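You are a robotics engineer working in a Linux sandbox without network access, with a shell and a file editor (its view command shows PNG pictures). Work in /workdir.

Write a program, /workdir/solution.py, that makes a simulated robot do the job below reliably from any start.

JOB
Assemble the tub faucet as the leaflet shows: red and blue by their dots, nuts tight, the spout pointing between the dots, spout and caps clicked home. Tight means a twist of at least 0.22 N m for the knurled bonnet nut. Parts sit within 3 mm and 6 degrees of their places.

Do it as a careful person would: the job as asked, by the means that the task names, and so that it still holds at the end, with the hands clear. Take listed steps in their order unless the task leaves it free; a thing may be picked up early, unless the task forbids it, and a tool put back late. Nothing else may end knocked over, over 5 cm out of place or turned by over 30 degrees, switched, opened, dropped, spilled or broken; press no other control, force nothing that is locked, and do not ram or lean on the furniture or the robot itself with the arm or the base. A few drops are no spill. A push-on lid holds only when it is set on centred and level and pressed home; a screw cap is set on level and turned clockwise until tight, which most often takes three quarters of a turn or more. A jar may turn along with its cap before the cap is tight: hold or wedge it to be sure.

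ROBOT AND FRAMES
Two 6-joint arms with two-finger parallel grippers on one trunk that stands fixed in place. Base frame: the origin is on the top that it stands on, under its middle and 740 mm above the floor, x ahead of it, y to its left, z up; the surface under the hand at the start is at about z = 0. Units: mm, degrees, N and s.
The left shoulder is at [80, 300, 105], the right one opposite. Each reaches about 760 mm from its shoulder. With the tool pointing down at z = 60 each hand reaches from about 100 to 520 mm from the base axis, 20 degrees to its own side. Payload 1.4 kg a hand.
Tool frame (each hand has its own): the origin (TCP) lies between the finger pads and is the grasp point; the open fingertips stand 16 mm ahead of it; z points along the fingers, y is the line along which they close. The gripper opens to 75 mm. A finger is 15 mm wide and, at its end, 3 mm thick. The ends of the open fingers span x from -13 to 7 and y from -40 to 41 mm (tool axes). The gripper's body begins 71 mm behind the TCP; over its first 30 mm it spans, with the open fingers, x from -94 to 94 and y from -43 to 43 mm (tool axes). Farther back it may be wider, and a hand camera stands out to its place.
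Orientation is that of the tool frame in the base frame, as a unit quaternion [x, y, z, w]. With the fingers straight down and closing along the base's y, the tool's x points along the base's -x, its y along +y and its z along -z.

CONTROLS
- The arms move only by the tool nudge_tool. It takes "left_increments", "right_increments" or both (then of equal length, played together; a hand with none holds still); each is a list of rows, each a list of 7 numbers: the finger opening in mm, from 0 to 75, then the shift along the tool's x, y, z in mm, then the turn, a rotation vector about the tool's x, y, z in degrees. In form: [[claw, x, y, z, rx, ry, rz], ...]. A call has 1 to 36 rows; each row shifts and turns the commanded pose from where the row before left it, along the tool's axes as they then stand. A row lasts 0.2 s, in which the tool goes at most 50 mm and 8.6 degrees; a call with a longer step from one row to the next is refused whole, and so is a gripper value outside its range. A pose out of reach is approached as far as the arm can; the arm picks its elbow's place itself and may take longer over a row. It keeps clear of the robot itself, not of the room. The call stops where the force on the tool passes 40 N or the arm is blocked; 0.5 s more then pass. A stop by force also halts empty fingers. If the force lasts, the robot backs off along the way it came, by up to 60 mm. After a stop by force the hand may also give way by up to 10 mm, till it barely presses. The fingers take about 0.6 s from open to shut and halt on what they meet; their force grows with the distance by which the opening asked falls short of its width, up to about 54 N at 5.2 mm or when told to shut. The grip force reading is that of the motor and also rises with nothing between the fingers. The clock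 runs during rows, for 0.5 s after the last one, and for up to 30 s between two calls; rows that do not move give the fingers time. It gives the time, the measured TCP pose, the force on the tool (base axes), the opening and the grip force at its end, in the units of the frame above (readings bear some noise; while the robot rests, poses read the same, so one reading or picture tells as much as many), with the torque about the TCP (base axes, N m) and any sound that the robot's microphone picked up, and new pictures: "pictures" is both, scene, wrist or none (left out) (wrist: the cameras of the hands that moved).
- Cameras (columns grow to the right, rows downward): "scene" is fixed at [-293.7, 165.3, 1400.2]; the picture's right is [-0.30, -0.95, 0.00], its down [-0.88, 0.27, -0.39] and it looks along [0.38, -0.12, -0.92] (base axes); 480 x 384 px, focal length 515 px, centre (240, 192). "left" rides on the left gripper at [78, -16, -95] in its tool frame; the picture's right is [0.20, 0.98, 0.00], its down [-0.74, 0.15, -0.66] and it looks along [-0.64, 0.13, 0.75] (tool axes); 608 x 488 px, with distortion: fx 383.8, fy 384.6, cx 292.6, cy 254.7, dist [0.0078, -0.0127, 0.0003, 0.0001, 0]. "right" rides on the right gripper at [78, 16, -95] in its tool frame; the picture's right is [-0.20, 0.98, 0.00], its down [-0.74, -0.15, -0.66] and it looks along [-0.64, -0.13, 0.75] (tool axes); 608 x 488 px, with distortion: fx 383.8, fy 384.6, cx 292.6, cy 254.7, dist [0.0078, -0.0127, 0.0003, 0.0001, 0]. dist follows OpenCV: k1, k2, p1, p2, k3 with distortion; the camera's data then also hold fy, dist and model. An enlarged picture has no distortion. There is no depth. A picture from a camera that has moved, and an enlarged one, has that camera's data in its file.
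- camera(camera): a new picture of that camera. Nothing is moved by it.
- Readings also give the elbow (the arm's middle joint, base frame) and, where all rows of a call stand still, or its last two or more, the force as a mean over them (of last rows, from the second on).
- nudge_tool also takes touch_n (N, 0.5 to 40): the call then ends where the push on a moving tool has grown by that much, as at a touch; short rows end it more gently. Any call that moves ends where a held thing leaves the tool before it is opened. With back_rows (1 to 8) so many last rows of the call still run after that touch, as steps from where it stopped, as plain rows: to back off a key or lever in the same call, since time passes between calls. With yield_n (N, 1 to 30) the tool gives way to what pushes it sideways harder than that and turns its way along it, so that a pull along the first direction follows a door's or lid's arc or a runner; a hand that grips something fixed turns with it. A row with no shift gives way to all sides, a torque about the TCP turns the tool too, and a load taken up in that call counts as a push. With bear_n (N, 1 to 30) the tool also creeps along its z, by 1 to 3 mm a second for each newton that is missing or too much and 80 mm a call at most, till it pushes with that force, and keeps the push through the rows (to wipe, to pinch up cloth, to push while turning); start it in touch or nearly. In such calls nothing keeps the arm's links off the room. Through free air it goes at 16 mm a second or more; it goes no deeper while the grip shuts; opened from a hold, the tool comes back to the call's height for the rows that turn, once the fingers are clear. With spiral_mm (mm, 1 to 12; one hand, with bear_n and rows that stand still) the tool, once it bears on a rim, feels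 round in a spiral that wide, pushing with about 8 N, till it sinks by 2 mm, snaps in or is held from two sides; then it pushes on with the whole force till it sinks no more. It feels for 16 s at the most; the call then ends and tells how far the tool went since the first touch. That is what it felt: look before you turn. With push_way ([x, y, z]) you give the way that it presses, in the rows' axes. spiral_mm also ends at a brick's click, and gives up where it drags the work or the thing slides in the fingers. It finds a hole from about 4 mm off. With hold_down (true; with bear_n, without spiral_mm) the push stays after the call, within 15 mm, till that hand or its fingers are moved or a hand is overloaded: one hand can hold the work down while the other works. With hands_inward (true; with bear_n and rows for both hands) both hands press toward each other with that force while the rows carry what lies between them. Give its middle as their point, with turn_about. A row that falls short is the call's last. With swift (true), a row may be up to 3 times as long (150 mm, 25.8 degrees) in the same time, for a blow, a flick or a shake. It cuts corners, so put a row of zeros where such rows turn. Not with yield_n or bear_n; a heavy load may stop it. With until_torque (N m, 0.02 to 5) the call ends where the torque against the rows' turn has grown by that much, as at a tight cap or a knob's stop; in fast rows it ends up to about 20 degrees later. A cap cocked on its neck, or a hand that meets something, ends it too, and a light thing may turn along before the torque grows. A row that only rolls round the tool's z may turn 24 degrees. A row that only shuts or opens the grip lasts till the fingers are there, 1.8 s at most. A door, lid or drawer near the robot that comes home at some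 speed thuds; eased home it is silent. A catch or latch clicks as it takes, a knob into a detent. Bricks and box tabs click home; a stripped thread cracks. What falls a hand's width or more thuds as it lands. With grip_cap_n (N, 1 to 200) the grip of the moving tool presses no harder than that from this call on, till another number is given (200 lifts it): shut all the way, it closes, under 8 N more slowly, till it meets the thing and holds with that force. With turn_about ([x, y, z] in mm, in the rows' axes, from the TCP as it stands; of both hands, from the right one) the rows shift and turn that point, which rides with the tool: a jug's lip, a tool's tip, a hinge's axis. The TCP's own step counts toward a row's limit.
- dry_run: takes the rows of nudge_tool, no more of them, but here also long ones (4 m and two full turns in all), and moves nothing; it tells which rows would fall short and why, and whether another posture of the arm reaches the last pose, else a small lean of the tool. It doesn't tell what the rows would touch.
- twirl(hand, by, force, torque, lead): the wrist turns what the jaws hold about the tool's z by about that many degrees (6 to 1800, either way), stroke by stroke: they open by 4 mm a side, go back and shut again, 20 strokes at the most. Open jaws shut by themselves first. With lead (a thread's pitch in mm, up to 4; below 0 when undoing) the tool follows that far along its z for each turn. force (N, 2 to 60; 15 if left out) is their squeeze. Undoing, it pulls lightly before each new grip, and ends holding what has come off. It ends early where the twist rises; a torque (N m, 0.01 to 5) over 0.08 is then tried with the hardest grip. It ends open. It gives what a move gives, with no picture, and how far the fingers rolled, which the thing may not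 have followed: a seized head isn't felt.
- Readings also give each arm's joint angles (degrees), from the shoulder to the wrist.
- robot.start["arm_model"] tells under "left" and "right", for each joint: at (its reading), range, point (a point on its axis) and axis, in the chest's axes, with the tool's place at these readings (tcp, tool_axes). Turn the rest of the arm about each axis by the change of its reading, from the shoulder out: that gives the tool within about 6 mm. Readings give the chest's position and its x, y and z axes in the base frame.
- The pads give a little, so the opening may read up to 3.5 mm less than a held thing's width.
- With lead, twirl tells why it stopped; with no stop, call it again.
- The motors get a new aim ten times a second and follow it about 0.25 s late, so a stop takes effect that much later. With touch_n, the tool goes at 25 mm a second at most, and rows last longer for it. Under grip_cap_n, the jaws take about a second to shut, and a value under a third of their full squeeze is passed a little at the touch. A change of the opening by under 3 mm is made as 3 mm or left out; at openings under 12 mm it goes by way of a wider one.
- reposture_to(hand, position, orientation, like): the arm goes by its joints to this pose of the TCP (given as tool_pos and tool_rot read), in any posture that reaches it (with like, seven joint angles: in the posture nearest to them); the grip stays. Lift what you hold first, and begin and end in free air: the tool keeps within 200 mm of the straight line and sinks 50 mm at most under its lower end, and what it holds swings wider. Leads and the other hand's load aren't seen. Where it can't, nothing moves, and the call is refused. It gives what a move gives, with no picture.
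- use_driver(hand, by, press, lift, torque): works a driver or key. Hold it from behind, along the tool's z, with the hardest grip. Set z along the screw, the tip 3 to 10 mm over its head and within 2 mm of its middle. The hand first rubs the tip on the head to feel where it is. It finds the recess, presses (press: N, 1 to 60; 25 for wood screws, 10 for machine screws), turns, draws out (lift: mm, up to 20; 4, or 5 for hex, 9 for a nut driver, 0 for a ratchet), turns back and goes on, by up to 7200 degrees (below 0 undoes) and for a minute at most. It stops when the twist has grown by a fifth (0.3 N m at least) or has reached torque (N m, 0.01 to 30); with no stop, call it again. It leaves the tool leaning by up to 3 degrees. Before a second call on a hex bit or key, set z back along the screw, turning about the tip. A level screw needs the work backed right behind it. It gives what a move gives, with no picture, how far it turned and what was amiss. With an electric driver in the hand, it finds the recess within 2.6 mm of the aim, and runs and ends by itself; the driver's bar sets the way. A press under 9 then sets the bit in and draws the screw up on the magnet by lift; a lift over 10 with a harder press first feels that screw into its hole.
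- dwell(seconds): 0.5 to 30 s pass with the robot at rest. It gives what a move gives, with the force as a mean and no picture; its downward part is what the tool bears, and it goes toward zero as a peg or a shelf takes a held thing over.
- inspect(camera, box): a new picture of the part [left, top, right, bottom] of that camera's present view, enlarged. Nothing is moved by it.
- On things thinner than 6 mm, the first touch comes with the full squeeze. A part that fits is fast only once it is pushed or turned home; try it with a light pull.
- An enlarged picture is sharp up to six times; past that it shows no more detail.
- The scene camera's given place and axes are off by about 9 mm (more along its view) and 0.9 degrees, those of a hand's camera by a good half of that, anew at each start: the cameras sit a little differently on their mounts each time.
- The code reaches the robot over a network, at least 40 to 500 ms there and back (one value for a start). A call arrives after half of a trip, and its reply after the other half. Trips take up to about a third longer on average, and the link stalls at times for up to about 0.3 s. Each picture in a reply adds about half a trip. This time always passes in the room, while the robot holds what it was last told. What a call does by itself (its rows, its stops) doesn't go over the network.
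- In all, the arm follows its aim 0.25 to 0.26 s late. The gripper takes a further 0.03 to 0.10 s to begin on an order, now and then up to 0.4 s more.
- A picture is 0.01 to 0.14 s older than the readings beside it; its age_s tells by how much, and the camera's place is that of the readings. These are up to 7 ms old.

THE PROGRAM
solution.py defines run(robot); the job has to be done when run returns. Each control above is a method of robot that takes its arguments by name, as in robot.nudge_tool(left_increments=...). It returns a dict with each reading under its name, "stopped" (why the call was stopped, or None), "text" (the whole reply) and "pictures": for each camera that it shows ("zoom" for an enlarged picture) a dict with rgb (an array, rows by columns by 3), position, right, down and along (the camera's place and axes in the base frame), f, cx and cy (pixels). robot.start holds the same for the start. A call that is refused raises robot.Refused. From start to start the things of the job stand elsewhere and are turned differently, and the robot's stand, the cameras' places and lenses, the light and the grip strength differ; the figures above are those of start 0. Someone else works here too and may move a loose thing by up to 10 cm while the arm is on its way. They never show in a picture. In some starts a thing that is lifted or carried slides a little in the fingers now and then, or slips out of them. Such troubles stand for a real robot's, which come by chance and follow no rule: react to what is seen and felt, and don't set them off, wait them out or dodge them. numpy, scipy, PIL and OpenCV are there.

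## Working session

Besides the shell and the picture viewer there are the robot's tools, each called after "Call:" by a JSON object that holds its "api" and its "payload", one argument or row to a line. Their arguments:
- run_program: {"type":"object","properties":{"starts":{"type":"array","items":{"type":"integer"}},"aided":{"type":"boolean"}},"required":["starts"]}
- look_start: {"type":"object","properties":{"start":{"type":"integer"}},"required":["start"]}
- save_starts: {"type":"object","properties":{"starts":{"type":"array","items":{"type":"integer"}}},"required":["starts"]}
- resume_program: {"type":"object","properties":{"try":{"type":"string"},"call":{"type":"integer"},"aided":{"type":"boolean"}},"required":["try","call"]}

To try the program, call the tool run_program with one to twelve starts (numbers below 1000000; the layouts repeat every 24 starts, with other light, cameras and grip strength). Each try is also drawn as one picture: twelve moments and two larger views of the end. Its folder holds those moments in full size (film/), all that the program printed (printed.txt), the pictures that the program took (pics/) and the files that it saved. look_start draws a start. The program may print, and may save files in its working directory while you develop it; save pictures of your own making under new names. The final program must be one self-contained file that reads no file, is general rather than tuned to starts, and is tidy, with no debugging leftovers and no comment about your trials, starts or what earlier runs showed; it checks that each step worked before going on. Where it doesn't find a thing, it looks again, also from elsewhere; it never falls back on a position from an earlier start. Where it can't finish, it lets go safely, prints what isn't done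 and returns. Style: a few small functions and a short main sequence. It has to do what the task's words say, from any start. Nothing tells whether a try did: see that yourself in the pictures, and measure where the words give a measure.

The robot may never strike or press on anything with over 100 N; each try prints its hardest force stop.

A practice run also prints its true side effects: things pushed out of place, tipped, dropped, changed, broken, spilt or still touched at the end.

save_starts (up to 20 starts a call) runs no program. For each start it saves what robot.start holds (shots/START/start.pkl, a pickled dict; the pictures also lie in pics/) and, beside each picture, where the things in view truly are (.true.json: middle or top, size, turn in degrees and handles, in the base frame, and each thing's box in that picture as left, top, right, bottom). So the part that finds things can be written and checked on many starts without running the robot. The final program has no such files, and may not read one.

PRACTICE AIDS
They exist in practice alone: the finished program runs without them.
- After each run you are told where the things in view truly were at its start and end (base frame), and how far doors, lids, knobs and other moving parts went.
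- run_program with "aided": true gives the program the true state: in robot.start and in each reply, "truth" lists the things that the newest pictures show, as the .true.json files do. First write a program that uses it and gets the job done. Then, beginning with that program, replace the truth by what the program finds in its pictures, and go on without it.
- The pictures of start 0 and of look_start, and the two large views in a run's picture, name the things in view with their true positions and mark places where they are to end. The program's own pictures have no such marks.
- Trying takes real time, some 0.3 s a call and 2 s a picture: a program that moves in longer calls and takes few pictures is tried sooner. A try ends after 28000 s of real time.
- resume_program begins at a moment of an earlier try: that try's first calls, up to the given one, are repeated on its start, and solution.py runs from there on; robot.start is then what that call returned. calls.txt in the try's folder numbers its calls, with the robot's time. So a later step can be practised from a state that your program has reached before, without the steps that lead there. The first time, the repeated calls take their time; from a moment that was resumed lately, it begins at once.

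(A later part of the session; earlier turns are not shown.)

```bash
cd /workdir && cat src/35_find.py src/40_room.py
```

```text
# ---------------------------------------------------------------- finding the things

CELL = 3.0
TABLE = np.stack(np.meshgrid(np.arange(-30, 900, CELL), np.arange(-810, 810, CELL), indexing="ij"), -1)
HUES = ("green", "red", "blue", "warm", "grey", "dark")
CHROME = ("grey", "dark", "warm")
# For each round part: its radius, its height, the height at which it is looked for, and its hues.
KINDS = {"cartridge": (11, 81, 18, ()), "nut": (20, 22, 18, ("warm",)), "cover": (26, 41, 39, CHROME),
         "knob": (22.5, 36, 18, ("grey",)), "cap": (9, 14, 9, ()), "flange": (27, 11, 9, CHROME),
         "button": (8.5, 17, 9, ("dark",))}
TILTS = {"knob": (0, 45, 70, 90, 114, 146, 180), "flange": (0,)}  # at which a part can rest, if not at every quarter turn
BOARDS = {"plate": (360, 110, DECK), "holder": (190, 175, BOARD)}
LEAFLET = (420, 60, 310)


class Thing:
    """A thing of the job. Its pose is that of the middle of its underside, and None while it is held or lost."""

    def __init__(self, kind, colour=None):
        self.kind, self.colour, self.shape = kind, colour, SHAPES[kind]
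        self.name = f"{colour} {kind}" if colour else kind
        self.pose, self.hold, self.last, self.rated, self.turned = None, None, None, 0.0, 0.0
        self.mounted = self.clicked = self.doubted = self.suspect = self.covered = False
        if kind in KINDS:
            self.radius, self.height, self.level, hues_of_kind = KINDS[kind]
            self.hues, self.centre = hues_of_kind or (colour,), (12.5 if kind == "cartridge" else self.height / 2) * UP

    def lose(self, pose):
        self.pose, self.mounted, self.last = None, False, pose


def middle(pose):
    return apply(pose, (0, 0, 10))


def is_near(pose, goal, reach=40.0):
    return norm((pose - goal)[:2, 3]) < reach


def is_tipped(pose):
    return pose[2, 2] < 0.9


def around(place, reach):
    return norm(TABLE - place[:2], axis=-1) < reach


def best(entries):
    return max(entries, key=lambda entry: entry[0])


def tints(rgb):
    """Redness, blueness and brightness, as logarithms."""
    logs = np.log(np.asarray(rgb, np.float32) + 6)
    return logs - logs[..., 1:2] * np.float32([1, 0, 1])


def table_tint(views):
    """The commonest colour at the table's height."""
    spots = np.insert(TABLE[40:200:6, 100:440:6], 2, 0.0, -1)
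    seen = np.vstack([tints(view.sample(pixels)[view.shows(pixels)]) for view in views for pixels in [view.project(spots)]])
    tint = np.median(seen, 0)
    for reach in (0.3, 0.15, 0.08):
        tint = np.median(seen[norm((seen - tint)[:, ::2], axis=1) < reach], 0)
    return tint


def hues(view):
    """For each pixel, the number of its hue, counted from 1; 0 where the hand is."""
    red, bright, blue = np.moveaxis(tints(cv2.GaussianBlur(view.rgb, (0, 0), 0.7)) - view.arm.tint, -1, 0)
    tests = [~view.room, (red > 0.75) & (blue > -0.25), (blue > 0.55) & (red < 0.15), (blue < -0.22) | (red - blue > 0.22),
             (red + blue > 0.16) & (bright < -0.45), red + blue > 0.16]
    return np.select(tests, [0, 2, 3, 4, 6, 5], 1).astype(np.uint8)


def hue_shares(views, height):
    """For each cell of a level plane, the share of the views that see each hue there."""
    votes = np.zeros((len(HUES) + 1,) + TABLE.shape[:2], np.float32)
    for view in views:
        cells = np.array([[0, CELL, TABLE[0, 0, 0]], [CELL, 0, TABLE[0, 0, 1]], [0, 0, height], [0, 0, 1]])
        warp = view.lens @ (inv(view.pose) @ cells)[:3]
        seen = cv2.warpPerspective(view.hues, warp, TABLE.shape[1::-1], flags=cv2.INTER_NEAREST | cv2.WARP_INVERSE_MAP)
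        depth = warp[2, 0] * np.arange(TABLE.shape[1]) + warp[2, 1] * np.arange(TABLE.shape[0])[:, None] + warp[2, 2]
        weight = (depth > 50) * (300 / np.maximum(depth, 200)) ** 2
        for hue in range(1, len(votes)):
            votes[hue] += weight * (seen == hue)
    return dict(zip(HUES, votes[1:] / (votes.sum(0) + 0.05)))


def nearest_views(views, place, count=7):
    showing = [view for view in views if view.shows(view.project(place))]
    return sorted(showing, key=lambda view: norm(view.eye - place))[:count]


def hue_match(thing, pose, views):
    """The share of the part's surface that has the right hue in the views."""
    shape, right, seen = thing.shape[::3], 0, 3
    if thing.hues == CHROME:
        heights = apply(pose, shape[:, :3])[:, 2]
        shape = shape[heights > heights.max() - 4]
    allowed = np.tile(np.isin(("hand",) + HUES, thing.hues), (len(shape), 1))
    if thing.kind == "cartridge":
        allowed[shape[:, 2] > 26] = np.isin(("hand",) + HUES, "warm")
    for view in views:
        pixels = view.project(apply(pose, shape[:, :3]))
        facing = (unit(apply(inv(pose), view.eye) - shape[:, :3]) * shape[:, 9:12]).sum(1) > 0.3
        shown = np.flatnonzero(facing & view.shows(pixels))
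        column, row = pixels[shown].round().astype(int).T
        right, seen = right + allowed[shown, view.hues[row, column]].sum(), seen + len(shown)
    return right / seen


def peaks(score, count, least):
    spots = np.argwhere((score == ndimage.maximum_filter(score, 9)) & (score > least))
    return sorted(map(tuple, spots), key=lambda spot: -score[spot])[:count]


def contrast(inner, outer, inside, outside):
    """How much of one map lies inside a stencil, times how much of another lies around it."""
    means = [cv2.filter2D(share, -1, np.float32(area / area.sum())) for share, area in ((inner, inside), (outer, outside))]
    return means[0] * means[1]


def stencil(reach):
    steps = np.arange(-int(reach / CELL), int(reach / CELL) + 1) * CELL
    return np.stack(np.meshgrid(steps, steps, indexing="ij"), -1)


def resting(thing, place, heading, tilt):
    """The pose of a part that rests with its centre over a place, its top tilted toward a heading."""
    tipped = spin(1, tilt) @ shift(-thing.centre)
    return shift(place - underside(thing, tipped) * UP) @ spin(2, heading) @ tipped


def underside(thing, pose):
    return apply(pose, thing.shape[:, :3])[:, 2].min()


def settle(thing, pose, views, reaches=(6.0, 4.0, 2.5, 1.5, 1.0), freedom=None):
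    """Fits a thing that is at rest; returns how well it fits the better half of the views, and its pose."""
    turns, ratings = thing.kind not in KINDS or is_tipped(pose), []
    pose, _ = fit(thing.shape, pose, views, freedom or (6, 6, 0.8, 0, 0, 4 * turns), reaches, shift(middle(pose)))
    for view in views:
        seen, agreement = fit(thing.shape, pose, [view], (1.5, 1.5, 0, 0, 0, 0), (2.5, 1.5, 1.0), view.pose)
        ratings.append(rating(agreement) * (hue_match(thing, seen, [view]) if thing.kind in KINDS else 1))
    return np.mean(sorted(ratings + [0.0])[(len(ratings) + 1) // 2:]), pose


def sightings(thing, shares, views, allowed):
    """The places where a round part may be, each as (how well it fits, pose)."""
    share = sum(shares[hue] for hue in thing.hues)
    far = norm(stencil(thing.radius + 14), axis=-1)
    score = contrast(share, shares["green"] + 0.3 * (1 - share), far < thing.radius - 2, far > thing.radius + 3)
    found = []
    for spot in peaks(score * allowed, 7, 0.2):
        place = np.r_[TABLE[spot], 0]
        poses, near = [shift(place)], nearest_views(views, place + thing.level * UP)
        if thing.kind == "cartridge":
            poses.append(max(resting(thing, place, np.arange(0, 360, 8), 90), key=lambda pose: hue_match(thing, pose, near[:4])))
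        elif thing.last is not None:
            poses += [resting(thing, place, 0, 180), *resting(thing, place, np.arange(0, 180, 30), 90)]
        found += [settle(thing, pose, near) for pose in poses]
    return found


def find_board(thing, views, allowed):
    """The pose of the plate or of the spout's holder: a warm rectangle with the table around it."""
    size, found = BOARDS[thing.kind], []
    cells, shares = stencil(norm(size[:2]) / 2 + 20), hue_shares(views, size[2])
    warm = shares["warm"] * allowed
    for heading in range(0, 180, 5):
        beyond = (abs(cells @ spin(2, heading)[:2, :2]) - np.array(size[:2]) / 2).max(-1)
        score = contrast(warm, 1 - 0.7 * warm - 0.3 * shares["grey"], beyond < 0, abs(beyond - 10) < 8)
        found.append((score.max(), heading, TABLE[np.unravel_index(score.argmax(), score.shape)]))
    _, heading, place = best(found)
    near = nearest_views(views, np.r_[place, 30], 10)
    poses = [shift((*place, 0)) @ spin(2, heading + turn) for turn in range(0, 360, 180 if thing.kind == "plate" else 90)]
    return best([settle(thing, pose, near, (12, 9, 6, 4, 2.5, 1.5, 1.0)) for pose in poses])


def dot_redness(plate, views):
    """How much redder than blue the plate's two dots are."""
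    redness = []
    for dot in apply(plate, [(x, DOTS, DECK) for x in (-VALVE, VALVE)]):
        seen = np.array([tints(view.sample(view.project([[dot]])))[0, 0] - view.arm.tint for view in nearest_views(views, dot)])
        redness.append(np.median(seen[:, 0] - seen[:, 2]) if len(seen) else 0.0)
    return redness


def table_top(views):
    """The cells that lie on the table."""
    patches = ndimage.label(hue_shares(views, 0)["green"] > 0.6)[0]
    cells = np.argwhere(np.bincount(patches[patches > 0])[patches] > 3000)
    return cv2.fillConvexPoly(np.zeros(TABLE.shape[:2], np.uint8), cv2.convexHull(cells[:, ::-1].astype(np.int32)), 1) > 0


def leaflet_pose(spots):
    """The foot of the leaflet's face and how wide it may be, from the plane that most raised spots lie in."""
    high = spots[spots[:, 2] > DECK + 15]
    a, b, c = high[np.random.default_rng(0).integers(len(high), size=(3, 300))]
    normals = unit(np.cross(b - a, c - a) + 1e-9)
    sheet = high[max(abs(((high - a[:, None]) * normals[:, None]).sum(-1)) < 4, key=np.sum)]
    normal = np.linalg.svd(sheet - sheet.mean(0), full_matrices=False)[2][2]
    normal *= np.sign(normal[2])
    face = shift(sheet.mean(0)) @ spin(2, np.degrees(np.arctan2(normal[0], -normal[1]))) @ spin(0, -np.degrees(np.arcsin(normal[2])))
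    first, last = np.sort(apply(inv(face), sheet)[:, 0])[[2, -3]]
    return face @ shift(((first + last) / 2, 0, -face[2, 3] / face[2, 2])), max(2 * LEAFLET[0] - (last - first), LEAFLET[0])
# ---------------------------------------------------------------- the room that the arms move in


def block(pose, size, radius=0.0):
    """A box that stands on a pose, with its sides padded by a radius."""
    return inv(pose @ shift((0, 0, size[2] / 2))), np.array(size) / 2, radius


def drum(pose, radius, height):
    return block(pose, (0, 0, height), radius)


def on_arch(bend):
    return shift(ARCH_MIDDLE) @ spin(0, bend) @ shift((0, ARCH_RADIUS, 0))


def spout_solids(pose):
    pieces = [block(pose @ on_arch(bend) @ shift((0, 0, -16)), (*np.multiply(ribbon(np.radians(bend)), 2), 32))
              for bend in np.linspace(14, 142, 6)]
    return pieces + [drum(pose, 20, 37), drum(pose @ shift((*PIN, 105)), 3, 16)]


def deck(pose):
    return block(pose @ shift(FEET * UP), BOARDS["plate"] - FEET * UP)


def solids(thing):
    pose = thing.pose
    if thing.kind == "plate":
        valves = [drum(pose @ shift((x, 0, FEET)), 15.6, RIM - FEET) for x in (-VALVE, VALVE)]
        feet = [block(pose @ shift((x, 0, 0)), (44, 110, FEET)) for x in (-158, 158)]
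        return valves + feet + [deck(pose), drum(pose @ shift((*POST, FEET)), 10, POST_TOP - FEET)]
    if thing.kind == "holder":
        return [block(pose, BOARDS["holder"]), block(pose @ shift((0, -70, 0)), (56, 34, 87)), drum(pose @ shift(SEAT), 10, 28)]
    if thing.kind == "spout":
        return spout_solids(pose)
    if thing.kind == "cartridge":
        return [drum(pose, 11, 25), drum(pose, 4, 81)]
    return [drum(pose, thing.radius, thing.height)]


FOOTINGS = [drum(np.eye(4), 50, 60), drum(shift((15, 0, 0)) @ spin(1, -18), 25, 900)] + [
    part for base in BASE.values() for part in (drum(shift(base), 42, 140), block(shift(base), (74, 204, 10)))]
# Rods round the trunk and the arms' feet, each given by its two ends and its radius.
GUARDED = [(np.zeros(3), 22 * UP, 56), (np.array([49, 0, 0]), np.array([-133, 0, 400]), 17)] + [
    rod for base in BASE.values() for rod in ((base + (7, -81, 40), base + (7, 81, 40), 34), (base, base + 139 * UP, 44))]
# Balls round the arm: the link that carries each, its place there and its radius.
LIMBS = ((2, (0, 0, -130), 42), (2, (0, 0, 0), 50), (3, (0, 0, -190), 45), (3, (0, 0, -125), 42), (3, (0, 0, -60), 42),
         (3, (0, 0, 0), 48), (4, (0, 0, 0), 40), (4, (-60, 0, 0), 47))
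HOUSING = np.array([(-44, 0, -95, 32), (-44, 0, -130, 32), (0, 0, -120, 16), (40, -8, -120, 16), (82, -16, -105, 26)], float)


def hand_balls(hand, opening):
    """Points on the fingers and balls round the gripper and its camera, as rows of a place and a radius."""
    points = [(x, y, -64, 4) for x in np.linspace(-90, 3, 5) for y in np.linspace(-40, 40, 5)]
    for z, rear in ((16, -3), (8, -8), (-2, -14), (-14, -25), (-28, -40), (-40, -66), (-52, -94)):
        across = np.linspace(rear, 7, int((7 - rear) / 22) + 2)
        points += [(x, side * (opening / 2 + y), z, 0) for x in across for side in (-1, 1) for y in (0, 9.5 - 0.41 * z)]
    return np.vstack([points, HOUSING * [1, np.sign(BASE[hand][1]), 1, 1]])


def distance(solid, points):
    frame, half, radius = solid
    x, y, z = np.moveaxis(abs(apply(frame, points)) - half, -1, 0)
    flat = np.hypot(np.maximum(x, 0), np.maximum(y, 0)) + np.minimum(np.maximum(x, y), 0) - radius
    return np.hypot(np.maximum(flat, 0), np.maximum(z, 0)) + np.minimum(np.maximum(flat, z), 0)


def arm_balls(arm, q, balls):
    """Where the balls of the hand, then those of the arm, are in these postures; their radii; the upper arm."""
    frames = [arm.footing @ frame for frame in chain(arm.hand, q + arm.offsets + FLEX * gravity_torque(arm.hand, q))]
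    limbs = [apply(frames[link], [place]) for link, place, _ in LIMBS]
    radii = np.r_[balls[:, 3], [radius for _, _, radius in LIMBS]]
    return np.concatenate([apply(frames[6], balls[:, :3])] + limbs, -2), radii, drum(frames[2] @ shift((0, 0, -264)), 28, 264)


def clearance(arm, q, balls, blocks, most=30.0, floor=0.0):
    """How far the arm keeps off the table, the blocks and itself in each of these postures."""
    points, radii, upper_arm = arm_balls(arm, q, balls)
    gaps = np.minimum(points[..., 2] - floor, most + radii)
    gaps[:, :len(balls)] = np.minimum(gaps[:, :len(balls)], distance(upper_arm, points[:, :len(balls)]))
    low, high = points.min(0) - radii[:, None] - most, points.max(0) + radii[:, None] + most
    for solid in blocks:
        near = distance(solid, (low + high) / 2) < norm(high - low, axis=1) / 2
        if near.any():
            gaps[:, near] = np.minimum(gaps[:, near], distance(solid, points[:, near]))
    return (gaps - radii).min(1)


def elbow_room(arm, q, opening):
    """How far the hand keeps off the places round the robot itself where it refuses to go."""
    frames, side = chain(arm.hand, q), np.sign(BASE[arm.hand][1])
    half = np.array([(-2, opening / 2 + 14, 5, 11), (-75, 45, -62, 25), (-12, 38, -57, 32)])
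    balls = np.vstack([half, half * [1, -1, 1, 1], (84, -18 * side, -108, 21)])
    points, gaps = apply(frames[6], balls[:, :3]), []
    shoulder, elbow = frames[1][:, None, :3, 3], frames[2][:, None, :3, 3]
    for a, b, radius in GUARDED + [(shoulder, shoulder + UP, 48), (shoulder, elbow, 35)]:
        share = np.clip(((points - a) * (b - a)).sum(-1) / ((b - a) ** 2).sum(-1), 0, 1)
        gaps.append(norm(points - a - share[..., None] * (b - a), axis=-1) - radius - balls[:, 3])
    return np.min(gaps, (0, 2))


def arm_blocks(arm, q):
    """What an arm in this posture puts in the other one's way."""
    points, radii, upper_arm = arm_balls(arm, q, np.array([(-35, 0, -30, 55), (-44, 0, -85, 70), (70, 0, -108, 45)], float))
    load = spout_solids(arm.tcp() @ arm.held.hold) if arm.holds_spout() else []
    return load + [(*upper_arm[:2], 45)] + [drum(shift(point - r * UP), r + 10, 2 * r) for point, r in zip(points, radii)]


def stopovers(arm, ends):
    """Postures that may serve on a way between two others: above and behind both ends, and at random between them."""
    poses = arm.pose_at(ends)
    nodes = [arm.joints_for(lifted) for rise in (30, 60, 100) for lifted in
             (shift(rise * UP) @ poses, poses @ shift(-rise * UP), shift(rise * UP) @ poses @ spin(1, -rise / 4))]
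    nodes += [ends + np.array(way) * rise for rise in (8, 18, 32) for way in ((0, -1, 0, 0, 0, 0), (0, -1, 0.7, 0, 0, 0))]
    dice = np.random.default_rng(int(abs(ends).sum() * 1000))
    between = ends[0] + dice.uniform(-0.2, 1.2, (150, 1)) * (ends[1] - ends[0]) + [0, -16, -3, -4, 0, 0]
    nodes = np.vstack(nodes + [between + dice.normal(size=(150, 6)) * [14, 12, 14, 14, 10, 25]])
    return nodes[(slack(nodes) > 0) & (nodes[:, 2] < max(130, *ends[:, 2]))]


def shortest(nodes, passable):
    """The shortest chain of passable legs from the first node to the second, or None."""
    lengths, checked = norm((nodes[:, None] - nodes) * [1, 1, 1, 0.5, 0.4, 0.2], axis=2) + 12, set()
    for _ in range(300):
        far, before = dijkstra(lengths, indices=0, return_predecessors=True)
        if np.isinf(far[1]):
            return None
        legs = [(before[1], 1)]
        while legs[0][0]:
            legs.insert(0, (before[legs[0][0]], legs[0][0]))
        for leg in legs:
            if leg not in checked and not passable(*nodes[list(leg)]):
                lengths[leg] = lengths[leg[::-1]] = 0
                break
            checked.add(leg)
        else:
            return [nodes[end] for _, end in legs]


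def route(arm, goal, balls, blocks):
    """Postures by way of which the arm gets to a goal; it keeps the further off things the further it is from both ends."""
    ends = np.array([arm.q, goal])
    room, places = clearance(arm, ends, balls, blocks) - 2.5, forward(arm.hand, ends)[:, :3, 3]
    own = min(elbow_room(arm, ends, arm.opening).min() - 3, 12)

    def free(q):
        away = norm(forward(arm.hand, q)[:, None, :3, 3] - places, axis=2)
        gaps = clearance(arm, q, balls, blocks, floor=np.clip(2 * growth * (away.min(1, keepdims=True) - 70), 0, 60))
        wanted = np.minimum((room + growth * np.maximum(away - grace, 0)).min(1), margin)
        return (gaps > wanted) & (elbow_room(arm, q, arm.opening) > own)

    def passable(start, end):
        return free(np.linspace(start, end, 3 * arm.count(start, end) + 4)).all()

    for margin, growth, grace in ((24, 0.25, 0), (20, 0.25, 55), (10, 0.1, 90)):
        if passable(*ends):
            return [goal]
        nodes = stopovers(arm, ends)
        way = shortest(np.vstack([ends, nodes[free(nodes)][:60]]), passable)
        if way:
            return way
    raise Trouble(f"the {arm.hand} arm finds no free way")
```

```bash
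cd /workdir && cat src/45_plan.py src/50_moves.py
```

```text
# ---------------------------------------------------------------- choosing arm and grip

# For each loose part: its width in the fingers, the height at which it is held, and how far that lies from their tips.
HOLDS = {"cartridge": (8, 44, 6), "nut": (39, 13, 8), "cover": (50, 22, 8), "knob": (44, 19, 11), "cap": (17, 7.5, 4),
         "flange": (53, 6, 4), "button": (16, 8, 5), "spout": (37, 0, 11)}
LEANS = np.array([0, 8, 16, 24, 32, 42, 52, 60, 68, 76, 88, -10, -20, -32, -45, -58, -74, -88.0])
BENDS = np.array([12, 25, 40, 55, 70, 90, 105, 118, 130])
HEADINGS = spin(2, np.arange(0, 360, 12.0))
SPOTS = np.array(list(itertools.product(range(130, 520, 20), range(-440, 441, 20), [0.0])))


def gap_for(thing):
    return min(75.0, HOLDS[thing.kind][0] + 24.0)


def is_gripped(arm, thing):
    return 10 < arm.width < 46 if thing.kind == "spout" else abs(arm.width - HOLDS[thing.kind][0]) < 4.5


def rise_over(thing):
    """How far the hand rises with a part that it has taken."""
    return {"cartridge": 60.0, "spout": 38.0}.get(thing.kind, 50.0)


def pads_for(thing):
    """The place between the fingers at which a part is held."""
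    return shift((2, 0, 16 - HOLDS[thing.kind][2]))


def grips(thing):
    """The ways to hold a part as tool poses in its frame, and their costs; within a row only the heading differs."""
    width, height, tips = HOLDS[thing.kind]
    costs = (LEANS / 20) ** 2
    if thing.kind == "spout":
        places = np.array([shift(on_arch(bend)[:3, 3]) @ spin(2, side) for bend in BENDS for side in (90, 270)])
        poses = (places[:, None] @ spin(1, 180 - LEANS) @ shift((0, 0, tips - 16))).reshape(-1, 4, 4)
        balls = hand_balls("left", width + 8)
        gaps = [distance(solid, apply(poses, balls[:, :3])) - balls[:, 3] for solid in spout_solids(np.eye(4))]
        free = np.min(gaps, (0, 2)) > 2.5
        return poses[free, None], (np.maximum(np.repeat(BENDS, 2) - 100, 0)[:, None] ** 2 / 30 + costs).ravel()[free]
    leaning = spin(1, 180 - LEANS) @ inv(pads_for(thing))
    if thing.kind == "cartridge":
        rows = [(z, k) for z in (35, height, 58, 73) for k in range(len(LEANS)) if z in (height, 58) or abs(LEANS[k]) > 40]
        return np.array([HEADINGS @ shift(z * UP) @ leaning[k] for z, k in rows]), np.array([costs[k] + abs(z - height) / 10 for z, k in rows])
    lowest = 2 + tips * np.cos(np.radians(LEANS)) + 5 * np.sin(np.radians(abs(LEANS)))
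    return HEADINGS @ (shift(np.maximum(height, lowest)[:, None] * UP) @ leaning)[:, None], costs * (1 + 3 * (lowest > height + 1.5))


def leverage(thing, poses):
    """What it costs to push a part home with these grips; the spout tips if it is pushed far from its post."""
    ahead = -apply(poses, [(0, 0, 5)])[..., 0, 1] * (thing.kind == "spout")
    return np.where(ahead < 55, (ahead / 14) ** 2, np.inf)


def upward(poses):
    return UP


def slanting(poses):
    return UP - poses[..., :3, 2] * [1, 1, 0]


def sideways(poses):
    return 0.25 * UP - unit(poses[..., :3, 2] * [1, 1, 0] + 1e-6 * UP)


def exit_for(thing, pose):
    """The rule for the direction in which the tool comes to a part at this pose and leaves it."""
    if thing.kind == "spout" or underside(thing, pose) > 30:
        return upward
    return sideways if thing.covered else slanting


def backed_off(poses, rise, way_out=upward):
    return shift(rise * way_out(poses)) @ poses


def effort(arm, poses, rise, opening, blocks, way_out=upward, leeway=0.0):
    """What it costs the arm to come down to each pose from this far above; infinite where it can't."""
    q = arm.joints_for(np.array([backed_off(poses.reshape(-1, 4, 4), up, way_out) for up in (0, 8, (8 + rise) / 2, rise)]))
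    room, costs = slack(q).min(0), np.full(q.shape[1], np.inf)
    can = room > 0.5
    for barred in arm.barred:
        can &= abs((q - barred) * [1, 1, 1, 1, 1, 0.4]).max(-1).min(0) > 4
    if can.any():
        blocks = blocks + arm_blocks(arm.other, arm.other.q if arm.other.holds_spout() else arm.other.parked)
        gaps = clearance(arm, q[:, can].reshape(-1, 6), hand_balls(arm.hand, opening), blocks, 14.0).reshape(4, -1)
        gap, own = np.minimum(gaps[0] + 8, gaps[1:].min(0)), elbow_room(arm, q[:, can].reshape(-1, 6), opening).reshape(4, -1).min(0)
        strain = np.maximum(45 - q[:, can, 2].min(0), 0) ** 2 / 50 + np.maximum(q[0, can, 2] - 130, 0) / 4 + (q[0, can, 5] / 110) ** 2
        squeeze = np.maximum(10 - gap, 0) ** 2 / 3 + np.maximum(8 - room[can], 0) ** 2 / 8 + np.maximum(22 - own, 0) ** 2 / 16
        costs[can] = np.where((gaps[0] + leeway > 0.3) & (gap + leeway > 1.5) & (own > -8), strain + squeeze, np.inf)
    return costs.reshape(poses.shape[:-2])


def rests(bench, thing, goal):
    """Where a part can be set down and taken anew: bare places for a round one, its post at any heading for the spout."""
    blocks = bench.blocks(thing)
    if thing.kind == "spout":
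        poses, points = goal @ HEADINGS, thing.shape[thing.shape[:, 2] > 45, :3][::20]
        return poses[np.min([distance(solid, apply(poses, points)) for solid in blocks], (0, 2)) > 12]
    gap = np.min([distance(solid, SPOTS + z * UP) for solid in bench.blocks() for z in (5, 60)], 0)
    inland = ndimage.binary_erosion(bench.table, iterations=20)[tuple(((SPOTS[:, :2] - TABLE[0, 0]) // CELL).astype(int).T)]
    reaches = np.array([norm(SPOTS - base, axis=1) for base in BASE.values()])
    chosen = []
    for far, count in ((reaches.max(0) - 420, 6), (abs(reaches[0] - 290), 8), (abs(reaches[1] - 290), 10)):
        for k in np.argsort(np.maximum(far, 0) + 3 * np.maximum(85 - gap, 0)):
            if gap[k] > 45 and inland[k] and len(chosen) < count and all(norm(SPOTS[k] - spot) > 50 for spot in chosen):
                chosen.append(SPOTS[k])
    return shift(np.reshape(chosen, (-1, 3)))


def tilted_rests(bench, thing, spots):
    """Poses and costs for a held part that can't be stood upright: so that it falls onto its foot, or on its side for a better grip."""
    headings, (x, y) = np.arange(0, 360, 15.0), inv(thing.hold)[:2, 1]
    places = apply(resting(thing, spots[:, None], headings, 90), [HOLDS[thing.kind][1] * UP])
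    next_grips = shift(places) @ spin(2, headings)[:, None] @ spin(1, 212) @ spin(2, [0, 180]) @ inv(pads_for(thing))
    onward = np.min([effort(arm, next_grips, rise_over(thing), gap_for(thing), bench.blocks(), slanting) for arm in bench.arms], (0, 3))
    costs = {tilt: np.full(onward.shape, tilt ** 2 / 60) for tilt in (8, 16, 24, 32)}
    costs.update({tilt: 20 + np.minimum(onward, 15) + (tilt - 90) ** 2 / 60 for tilt in (82, 90, 98, 106, 114)})
    poses = np.array([resting(thing, spots[:, None], headings, tilt) for tilt in costs]).reshape(-1, 1, 4, 4)
    return (poses @ spin(2, np.degrees(np.arctan2(x, y)) + np.array([0, 180]))).reshape(-1, 4, 4), np.repeat(list(costs.values()), 2)


def choices(bench, thing, goal, rise):
    """The ways to bring a part to a goal, cheapest first: their cost, the arm, its grip, and a rest on the way or None."""
    (poses, costs), others = grips(thing), bench.blocks(thing)

    def efforts(pose, lift, loaded=True):
        blocks, way_out = others if loaded else bench.blocks(), exit_for(thing, pose)
        return np.array([effort(arm, pose @ poses, lift, gap_for(thing), blocks, way_out) for arm in bench.arms])

    taking = efforts(thing.pose, rise_over(thing), False) + costs[:, None]
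    if thing.kind == "spout":
        taking[np.isinf(efforts(upright(thing.pose), rise_over(thing)))] = np.inf
    last = efforts(goal, rise).min(2) + leverage(thing, poses[:, 0])
    after, via = last, np.full(last.shape, None)
    if (taking.min(2) + last).min() > 12:
        for rest in rests(bench, thing, goal):
            there = efforts(rest, rise_over(thing)).min(2)
            relayed = there + (there + costs + last).min() + 7
            for cell in zip(*np.nonzero(relayed < after)):
                via[cell] = rest
            after = np.minimum(after, relayed)
    total = taking + after[..., None]
    cells = zip(*np.unravel_index(np.argsort(total, None)[:np.isfinite(total).sum()], total.shape))
    return [(total[hand, row, k], bench.arms[hand], poses[row, k], via[hand, row]) for hand, row, k in cells]


def odd_choices(bench, arm, thing, count=4000):
    """Grips for a part that has tipped over or is awkward to get at, found by varying the best ones at random."""
    dice, pads, height = np.random.default_rng(0), pads_for(thing), HOLDS[thing.kind][1]
    ways, spread = grips(thing)[0].reshape(-1, 4, 4), np.array([[6], [3], [0]])
    if is_tipped(thing.pose):
        places = HEADINGS @ shift(np.outer((0.75, 1, 1.3, 1.65)[:4 if thing.kind == "cartridge" else 2], height * UP))[:, None]
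        ways = (places[:, :, None] @ spin(1, np.arange(0, 360, 10)) @ inv(pads)).reshape(-1, 4, 4)
        spread = np.array([[6], [10], [20 * (thing.kind == "cartridge")]])
    ways = ways[(thing.pose @ ways)[:, 2, 2] < -0.4]
    for leeway, share in ((12, 1.0), (6, 0.6), (2, 0.3), (0, 0.15)):
        heading, lean, skew = dice.normal(size=(3, count)) * spread * share
        ways = spin(2, heading) @ dice.choice(ways, count) @ pads @ spin(1, lean) @ spin(2, skew) @ inv(pads)
        poses, off_axis = thing.pose @ ways, np.degrees(np.arccos(np.clip(-ways[:, 2, 2], -1, 1)))
        costs = effort(arm, poses, rise_over(thing), gap_for(thing), bench.blocks(), exit_for(thing, thing.pose), leeway)
        costs += 10 + 16 * (1 + poses[:, 2, 2]) + np.maximum(off_axis - 50, 0) / 2
        costs += np.where(abs(ways[:, 2, 1]) < 0.65, 12 * ways[:, 2, 1] ** 2, np.inf)
        kept = np.argsort(costs)[:min(100, np.isfinite(costs).sum())]
        ways = ways[kept]
        if not len(ways):
            break
    return [(cost, arm, way, None) for cost, way in zip(costs[kept], ways)]
# ---------------------------------------------------------------- moving soft joints with friction

FRICTION = np.array([0.52, 0.47, 0.42, 1.0, 1.2, 0.92])  # degrees by which a moving joint trails its aim
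LOADED = np.array([0.0, 0.135, 0.13, 0.55, 0.3, 0.0])  # and more for each N m that it bears
SAG = np.array([0.0, 0.022, 0.045, -0.08, 0.0, 0.0])  # degrees by which it hangs below its aim for each N m
STIFFNESS = np.radians([80, 80, 80, 10, 10, 10])  # N m for each degree
SPOUT_WEIGHT = 2.8
SUBSETS = np.array(list(itertools.product((0, 1), repeat=6)))


def drag(arm, q, way):
    """By how much the aim must lead the joints if they are to move this way."""
    load, carried = gravity_torque(arm.hand, q), 0.0
    if arm.holds_spout():
        carried = gravity_torque(arm.hand, q, [(6, SPOUT_WEIGHT, apply(arm.held.hold, (0, -48, 65)))])
    return way * (FRICTION + LOADED * abs(load + carried)) - SAG * load - carried / STIFFNESS


def follow(arm, path, **options):
    steps = np.diff(np.vstack([arm.q, path]), axis=0)
    way = np.clip(steps / 0.02, -1, 1) * (abs(path - arm.q).max(0) > 0.1)
    aims = path + drag(arm, path, way)
    play({arm: arm.through(aims) + [aims[-1]]}, **options)


def ease(arm, aim, rows=3):
    rows = max(rows, arm.count(arm.aim, aim))
    play({arm: list(np.linspace(arm.aim, aim, rows + 1)[1:]) + [aim]})


def glide(arm, pose, pace=6.0):
    """Moves the TCP along a straight line, by about so many millimetres in a row and slower at the end."""
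    start = arm.tcp()
    step = step_between(start, pose)
    shares = np.linspace(0, 1, int(max(norm(step[:3]), 3 * norm(step[3:])) / pace) + 4)[1:]
    path = arm.joints_for(np.array([start @ twist(step * share) for share in 1 - (1 - shares) ** 1.4]))
    if slack(path).min() < -22:
        raise Trouble(f"a place is out of the {arm.hand} arm's reach")
    follow(arm, path)


def creep(arm, pose, point, height=1.0):
    """Takes one small step that brings a point of the tool to where this pose puts it; False if none would help.

    Each joint that moves adds an error of its own, so the fewest and finest joints that will do are chosen."""
    now = arm.tcp()
    weights = np.array([2.0, 2.0, 1 / height, 60, 60, 30])
    miss = np.r_[apply(pose, point) - apply(now, point), Rotation.from_matrix(pose[:3, :3] @ now[:3, :3].T).as_rotvec()] * weights
    slopes = np.radians(jacobian(arm.hand, arm.q, apply(now, point))) * weights[:, None]
    steps = np.linalg.pinv(slopes * SUBSETS[:, None], 1e-6) @ miss * SUBSETS
    rest = arm.q + drag(arm, arm.q, 0)
    lead, wanted = arm.aim - rest, arm.q + drag(arm, arm.q, np.sign(steps)) - rest
    ready = lead * np.sign(steps) > 0.7 * abs(wanted)
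    errors = SUBSETS * (np.where(ready, 0.11, 0.17) + 0.1 * abs(steps)) * norm(slopes, axis=0)
    pick = (norm(miss - steps @ slopes.T, axis=1) ** 2 + norm(errors, axis=1) ** 2 + 0.3 * SUBSETS.sum(1)).argmin()
    if pick:
        ease(arm, np.where(SUBSETS[pick], rest + steps[pick] + np.where(ready[pick], lead, 0.88 * wanted[pick]), arm.aim))
    return pick > 0


def trim(arm, pose, point, height=1.0, steps=6):
    """Creeps to a pose; joints that still stick after that are relieved, or they might jump later."""
    if all(creep(arm, pose, point, height) for _ in range(steps)):
        relax(arm)


def bear(arm, pose, point, push):
    """Aims beyond a pose, so that the tool gives this push (N) at a point once it is there."""
    q = arm.joints_for(pose)
    torque = push / 1000 @ jacobian(arm.hand, q, apply(pose, point))[:3]
    ease(arm, q + torque / STIFFNESS + drag(arm, q, np.clip((q - arm.q) / 0.2, -1, 1)), 6)


def relax(arm):
    ease(arm, arm.q + drag(arm, arm.q, 0))


def grip(arm, opening, **options):
    arm.opening = opening
    play({arm: [arm.aim] * 3}, **options)


def travel(arm, goal, blocks):
    """Takes the hand and its load through free air to a posture."""
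    if slack(goal) < -2:
        raise Trouble(f"a place is out of the {arm.hand} arm's reach")
    balls = hand_balls(arm.hand, max(arm.opening, arm.width))
    if arm.held:
        points = apply(arm.held.hold, arm.held.shape[::len(arm.held.shape) // 60, :3])
        balls = np.vstack([balls, np.insert(points, 3, 0.0, 1)])
    path = [arm.q]
    for end in route(arm, goal, balls, blocks + arm_blocks(arm.other, arm.other.q)):
        shares = np.linspace(0, np.pi, int((2.4 if arm.held else 1.7) * arm.count(path[-1], end)) + 4)[1:, None]
        path += list(path[-1] + (end - path[-1]) * (1 - np.cos(shares)) / 2)
    follow(arm, np.array(path[1:]))
    if abs(arm.q - goal).max() > 2.0:
        arm.resync(goal)
```

```bash
cd /workdir && cat src/60_hands.py src/65_search.py
```

```text
# ---------------------------------------------------------------- the bench, and looking at it

OUTLOOKS = np.array([spin(2, side) @ spin(1, 180 - slope) @ spin(2, roll) @ shift(-far * UP) @ spin(0, -10)
                     for side in range(0, 360, 20) for slope in (12, 25, 38, 52, 64) for roll in range(0, 360, 30)
                     for far in (230, 290, 370, 470)])


class Bench:
    """What is known of the table, and the two arms that work on it."""

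    def __init__(self, robot):
        self.robot, self.arms = robot, [Arm(robot, hand) for hand in BASE]
        self.arms[0].other, self.arms[1].other = self.arms[::-1]
        self.calibration = Calibration(self.arms)
        self.things = [Thing(kind, colour) for kind in ("cartridge", "nut", "cover", "knob", "cap") for colour in ("red", "blue")]
        self.things += [Thing(kind) for kind in ("flange", "spout", "button", "holder", "plate")]
        self.parts, (self.spout, _, self.holder, self.plate) = self.things[:-2], self.things[-4:]
        self.fixed, self.table, self.valves, self.eyes, self.doubt = list(FOOTINGS), None, {}, [np.zeros(3)], False

    def loose(self):
        return [thing for thing in self.parts if thing.kind in KINDS and not thing.mounted]

    def blocks(self, *without):
        return self.fixed + [solid for thing in self.things if thing not in without and thing.pose is not None
                             for solid in solids(thing)]

    def bare(self, *without, under_deck=False):
        """The cells of the table on which nothing is known to stand."""
        cells, feet = np.insert(TABLE, 2, 8.0, -1), [drum(shift(place), 95, 20) for place in (*BASE.values(), (0, 0, 0))]
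        plate = [] if self.plate in without or under_deck else [block(self.plate.pose, BOARDS["plate"])]
        return self.table & (np.min([distance(solid, cells) for solid in self.blocks(*without) + feet + plate], 0) > 0)


def park(bench, arm):
    if abs(arm.q - arm.parked).max() > 4:
        travel(arm, arm.parked, bench.blocks())


def go(bench, arm, pose):
    if not arm.other.holds_spout():
        park(bench, arm.other)
    travel(arm, arm.joints_for(pose), bench.blocks())


def look(arm, focus=None):
    """A picture of the hand's camera; with a focus, an enlarged one of that place."""
    view = arm.view(arm.robot.camera(camera=arm.hand)["pictures"][arm.hand])
    if focus is not None:
        size = np.array(view.room.shape[::-1])
        corner = np.clip(view.project(focus) - size / 6, 0, size - size // 3).astype(int)
        view = arm.view(arm.robot.inspect(camera=arm.hand, box=np.r_[corner, corner + size // 3].tolist())["pictures"]["zoom"])
    view.hues = hues(view)
    return view


def looks_from(bench, arm, poses, focus=None):
    """Pictures from those of these tool poses that the arm gets to."""
    views = []
    for pose in poses:
        try:
            go(bench, arm, pose)
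            views.append(look(arm, focus))
        except Trouble as trouble:
            print("a look is left out:", trouble)
    return views


def look_at(bench, place, count, far=230.0, slope=0.0, enlarged=False):
    """Pictures of a place from about this far and this far off the upright, from sides that have not been used yet."""
    eyes, busy = shift(place) @ OUTLOOKS, [arm for arm in bench.arms if arm.holds_spout()]
    lines, blocks = np.linspace(place, eyes[:, :3, 3], 25)[1:], bench.blocks()
    costs = abs(norm(eyes[:, :3, 3] - place, axis=1) - far) / 50 + 6 * abs(np.cos(np.radians(slope)) + eyes[:, 2, 2])
    costs += np.maximum(12 - distance(deck(bench.plate.pose), lines).min(0), 0) / 2 * (place[2] < FEET)
    lines = lines[5::3]
    costs[np.min([distance(solid, lines) for solid in bench.fixed], (0, 1)) < 10] = np.inf
    for arm in busy:
        gaps = [norm(lines - ball[:3], axis=2) - ball[3] for ball in np.vstack([arm.body(), arm.fist()])]
        costs += np.maximum(30 - np.min(gaps, (0, 1)), 0) / 4
    options = []
    for arm in [arm for arm in bench.arms if arm not in busy]:
        poses = eyes @ inv(arm.mount)
        high = np.flatnonzero((apply(poses, [(0, 0, 16), (-94, 0, -55)])[..., 2].min(1) > 125) & np.isfinite(costs))
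        totals = costs[high] + effort(arm, shift(-15 * UP) @ poses[high], 15, arm.opening, blocks)
        options.append((-totals.min(initial=np.inf), arm, high, totals))
    (_, arm, high, totals), chosen = best(options), []
    while len(chosen) < count and np.isfinite(totals).any():
        apart = norm(eyes[high, None, :3, 3] - np.array(bench.eyes), axis=2).min(1)
        chosen.append(high[(totals + 6 * np.exp(-apart / 80)).argmin()])
        bench.eyes.append(eyes[chosen[-1], :3, 3])
    return looks_from(bench, arm, eyes[chosen] @ inv(arm.mount), place if enlarged else None)


def study_plate(bench, arm, count=5):
    """Pictures of the plate from postures like those of the work, which differ as much as they can."""
    places = shift(apply(bench.plate.pose, [(x, 0, z) for x in (-VALVE, 0, VALVE) for z in (115, 150)]))
    poses = (places[:, None, None] @ HEADINGS[::2, None] @ spin(1, [190, 175, 160, 140])).reshape(-1, 4, 4)
    poses = poses[effort(arm, poses, 10, arm.opening, bench.blocks()) < 2.5]
    postures, chosen = arm.joints_for(poses) * [1, 1, 1, 1, 1, 0.4], [0]
    while len(poses) and len(chosen) <= count:
        chosen.append(norm(postures[:, None] - postures[chosen], axis=2).min(1).argmax())
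    return looks_from(bench, arm, poses[sorted(set(chosen[1:]), key=lambda k: postures[k, 5])])
# ---------------------------------------------------------------- looking for things


def assign(bench, things, views, within=True):
    """Gives each of these round parts its own place, so that they fit the views best on the whole."""
    shares = {level: hue_shares(views, level) for level in {thing.level for thing in things}}
    allowed, places, seen, options = bench.bare(*things) & within, [], {}, {}
    for row, thing in enumerate(things):
        if (thing.kind, thing.hues) not in seen:
            seen[thing.kind, thing.hues] = sightings(thing, shares[thing.level], views, allowed)
        for rated, pose in seen[thing.kind, thing.hues]:
            column = next((k for k, place in enumerate(places) if norm(place - middle(pose)) < 28), len(places))
            places[column:column + 1] = [middle(pose)]
            options[row, column] = best([(rated, pose), options.get((row, column), (0.0, None))])
    worth = np.full((len(things), len(places) + len(things)), 0.08)
    for cell, (rated, _) in options.items():
        worth[cell] = max(rated, 0.08)
    for thing, cell in zip(things, zip(*linear_sum_assignment(np.sqrt(worth), maximize=True))):
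        thing.rated, thing.pose = options[cell] if worth[cell] > 0.08 else (0.0, None)


def find_spout(bench, views, within=True):
    """Finds the holder and the spout on it."""
    holder, spout = bench.holder, bench.spout
    rated, pose = find_board(holder, views, bench.bare(holder, spout, *bench.loose()) & within)
    if holder.pose is None or rated > 0.2:
        holder.rated, holder.pose = rated, pose
    seat = holder.pose @ shift(SEAT)
    near = nearest_views(views, apply(seat, (0, -60, 80)), 5)
    spout.rated, spout.pose = best([settle(spout, seat @ spin(2, turn), near, (3, 2, 1.5, 1)) for turn in range(-9, 10, 3)])


def search_spout(bench):
    """Looks for the spout on the post or on its holder; it may have swung round there, and then tips forward a little."""
    spout, holder, seat, found = bench.spout, bench.holder, goal_of(bench, bench.spout), []
    spout.pose = spout.last
    if is_near(spout.last, seat):
        views = look_at(bench, apply(spout.last, (0, -40, 60)), 4, 270, 50)
    else:
        bench.fixed.append(drum(holder.pose, 190, 140))
        views = [view for far in (290, 400) for view in look_at(bench, holder.pose[:3, 3] + 60 * UP, 3, far)]
        bench.fixed.pop()
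        find_spout(bench, views, around(holder.pose[:3, 3], 260))
        seat, found = holder.pose @ shift(SEAT), [(spout.rated + 0.06, spout.pose)]
    guesses = seat @ spin(2, np.arange(0, 360, 4.0)) @ shift(1.5 * UP) @ spin(0, 4)
    spout.rated, pose = best(found + [settle(spout, guess, views, (4, 2.5, 1.5, 1), (1.5, 1.5, 1, 2, 2, 3)) for guess in guesses])
    spout.pose = pose if spout.rated > 0.17 else None


def find_all(bench, views):
    bench.plate.rated, bench.plate.pose = find_board(bench.plate, views, bench.bare(*bench.things))
    redness = dot_redness(bench.plate.pose, views)
    bench.valves = dict(zip(("red", "blue") if redness[0] > redness[1] else ("blue", "red"), (-VALVE, VALVE)))
    find_spout(bench, views)
    assign(bench, bench.loose(), views)


def take_stock(bench, views, spots):
    for arm in bench.arms:
        arm.tint = table_tint([view for view in views if view.arm is arm])
    for view in views:
        view.hues = hues(view)
    bench.table = table_top(views)
    if (spots[:, 2] > DECK + 15).sum() > 25:
        foot, width = leaflet_pose(spots)
        bench.fixed.append(block(foot @ shift((0, LEAFLET[1] / 2, 0)), (width,) + LEAFLET[1:]))
    find_all(bench, views)


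def look_closer(bench):
    """Close pictures of the holder, the plate and all doubtful parts; till then the spout may be anywhere on its holder."""
    bench.fixed.append(drum(bench.holder.pose, 105, 140))
    views = look_at(bench, bench.holder.pose[:3, 3] + 95 * UP, 3, 290)
    for arm in bench.arms:
        views += study_plate(bench, arm)
    doubtful = [middle(thing.pose) for thing in bench.loose() if 0 < thing.rated < 0.25]
    for place in sorted(doubtful, key=lambda place: place[1]):
        if sum(norm(view.eye - place) < 330 for view in nearest_views(views, place)) < 2:
            views += look_at(bench, place, 2)
    bench.fixed.pop()
    return views


def find_things(bench):
    views = survey(bench.arms)
    take_stock(bench, views, bench.calibration.begin(views))
    for view in look_closer(bench):
        bench.calibration.add(view)
    bench.calibration.solve((0.4, 0.2, 0.12, 0.08))
    find_all(bench, bench.calibration.views)
    if any(thing.pose is None for thing in bench.loose()):
        assign(bench, bench.loose(), bench.calibration.views + sweep(bench))


def find_plate_again(bench):
    """Looks whether the plate has been moved, with all that is on it."""
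    plate, on_it = bench.plate, [thing for thing in bench.parts if thing.mounted and thing.pose is not None]
    views = look_at(bench, apply(plate.pose, (0, 0, DECK)), 3, 370)
    kept = settle(plate, plate.pose, views)
    rated, pose = best([kept, find_board(plate, views, bench.bare(plate, *on_it) & around(middle(plate.pose), 320))])
    pose = pose @ spin(2, 180 * (pose[:3, 0] @ plate.pose[:3, 0] < 0))
    if rated > 0.25 and norm(step_between(plate.pose, pose)) > 3:
        for thing in on_it + [plate]:
            thing.pose = pose @ inv(plate.pose) @ thing.pose
    bench.doubt = False


def sweep(bench):
    """Close pictures of the whole table."""
    places = [(x, y, 0) for y in (-500, -250, 0, 250, 500) for x in (130, 380, 630)]
    return [view for place in places if (bench.bare() & around(np.array(place), 60)).any()
            for view in look_at(bench, np.array(place), 2, 300)]


def past_deck(bench, views):
    """Leaves out of these pictures what the plate's deck hides."""
    corners = apply(bench.plate.pose, list(itertools.product((-182, 182), (-57, 57), (FEET, DECK))))
    for view in views:
        cv2.fillConvexPoly(view.hues, cv2.convexHull(view.project(corners).round().astype(np.int32)), 0)
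        view.room = view.hues > 0
    return views


def on_boards(bench, thing, views):
    """How well a part fits at the free places of the plate and the holder near where it was."""
    places = np.vstack([apply(board.pose, np.mgrid[-x / 2:x / 2:9, -y / 2:y / 2:9, top:top + 1].reshape(3, -1).T)
                        for board in (bench.plate, bench.holder) for x, y, top in [BOARDS[board.kind]]])
    free = np.min([distance(solid, places + 8 * UP) for solid in bench.blocks(thing)], 0) > 7
    near = norm(places - middle(thing.last) * [1, 1, 0], axis=1) < 220
    return [settle(thing, shift(place), nearest_views(views, place, 4), (6, 4, 2.5, 1.5)) for place in places[free & near]]


def leads(bench, thing):
    """Yields lists of places where a lost part may be: near where it was, on the boards, under the deck, anywhere."""
    views = []
    if thing.last is not None:
        for reach in (130, 260):
            views += look_at(bench, middle(thing.last) * [1, 1, 0], 3, 180 + reach)
            yield sightings(thing, hue_shares(views, thing.level), views, bench.bare(thing) & around(middle(thing.last), reach))
        yield on_boards(bench, thing, views)
        for place in apply(bench.plate.pose, list(itertools.product((-90, 90), (-55, 55), [5]))):
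            low = past_deck(bench, look_at(bench, place, 3, 290, 45))
            yield sightings(thing, hue_shares(low, thing.level), low, bench.bare(thing, under_deck=True) & around(place, 120))
    assign(bench, bench.loose(), views + sweep(bench))
    yield [(thing.rated, thing.pose)]


def examine(bench, thing, lead):
    """Tells from enlarged pictures whether the part is at a place, and which way up it lies there."""
    place, level = apply(lead, thing.centre), underside(thing, lead)
    shape, thing.pose = np.vstack([thing.shape] + IN_KNOB * (thing.kind == "knob")), lead
    del bench.eyes[1:]
    views = look_at(bench, place, 4, 230, 45, enlarged=True)
    views = past_deck(bench, views) if level < 10 else views

    def matched(guess):
        pose, agreement = fit(shape, guess, views, (4, 4, 0.8, 0, 0, 6), (6, 4, 2.5, 1.5), shift(place))
        for k, view in enumerate(views):
            agreement[k] = fit(shape, pose, [view], (2, 2, 3, 0, 0, 0), (3, 2, 1.2, 0.8), view.pose)[1]
        return rating(agreement) * np.sqrt(agreement[:, 1].sum()), rating(agreement), pose

    for turns, aside in ((np.arange(0, 360, 72), 5), (np.arange(0, 360, 20), 1.5)):
        feet = np.r_[place[:2], level] + aside * spin(2, turns)[:, :3, 0]
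        guesses = np.vstack([resting(thing, feet, turns, tilt) for tilt in TILTS.get(thing.kind, (0, 90, 180))])
        _, thing.rated, seen = best([matched(guess) for guess in guesses])
        place = apply(seen, thing.centre)
    thing.pose = seen if thing.rated > (0.14 if thing.kind == "knob" else 0.22) else None


def search_round(bench, thing):
    tried = []
    for found in leads(bench, thing):
        fresh = [lead for lead in found if lead[0] > 0.1 and not any(is_near(lead[1], other, 15) for other in tried)]
        if fresh:
            thing.rated, lead = best(fresh)
            tried.append(lead)
            if thing.kind != "cartridge":
                examine(bench, thing, lead)
            elif thing.rated > 0.15:
                thing.pose = lead
        if thing.pose is not None:
            place = apply(thing.pose, thing.centre)
            thing.covered = place[2] < FEET and distance(deck(bench.plate.pose), np.r_[place[:2], FEET]) < thing.radius
            return


def search(bench, thing):
    """Looks for a part that is not where it was."""
    if thing is bench.spout:
        search_spout(bench)
    else:
        search_round(bench, thing)
    if thing.pose is None:
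        raise Trouble(f"the {thing.name} is not to be found")
```

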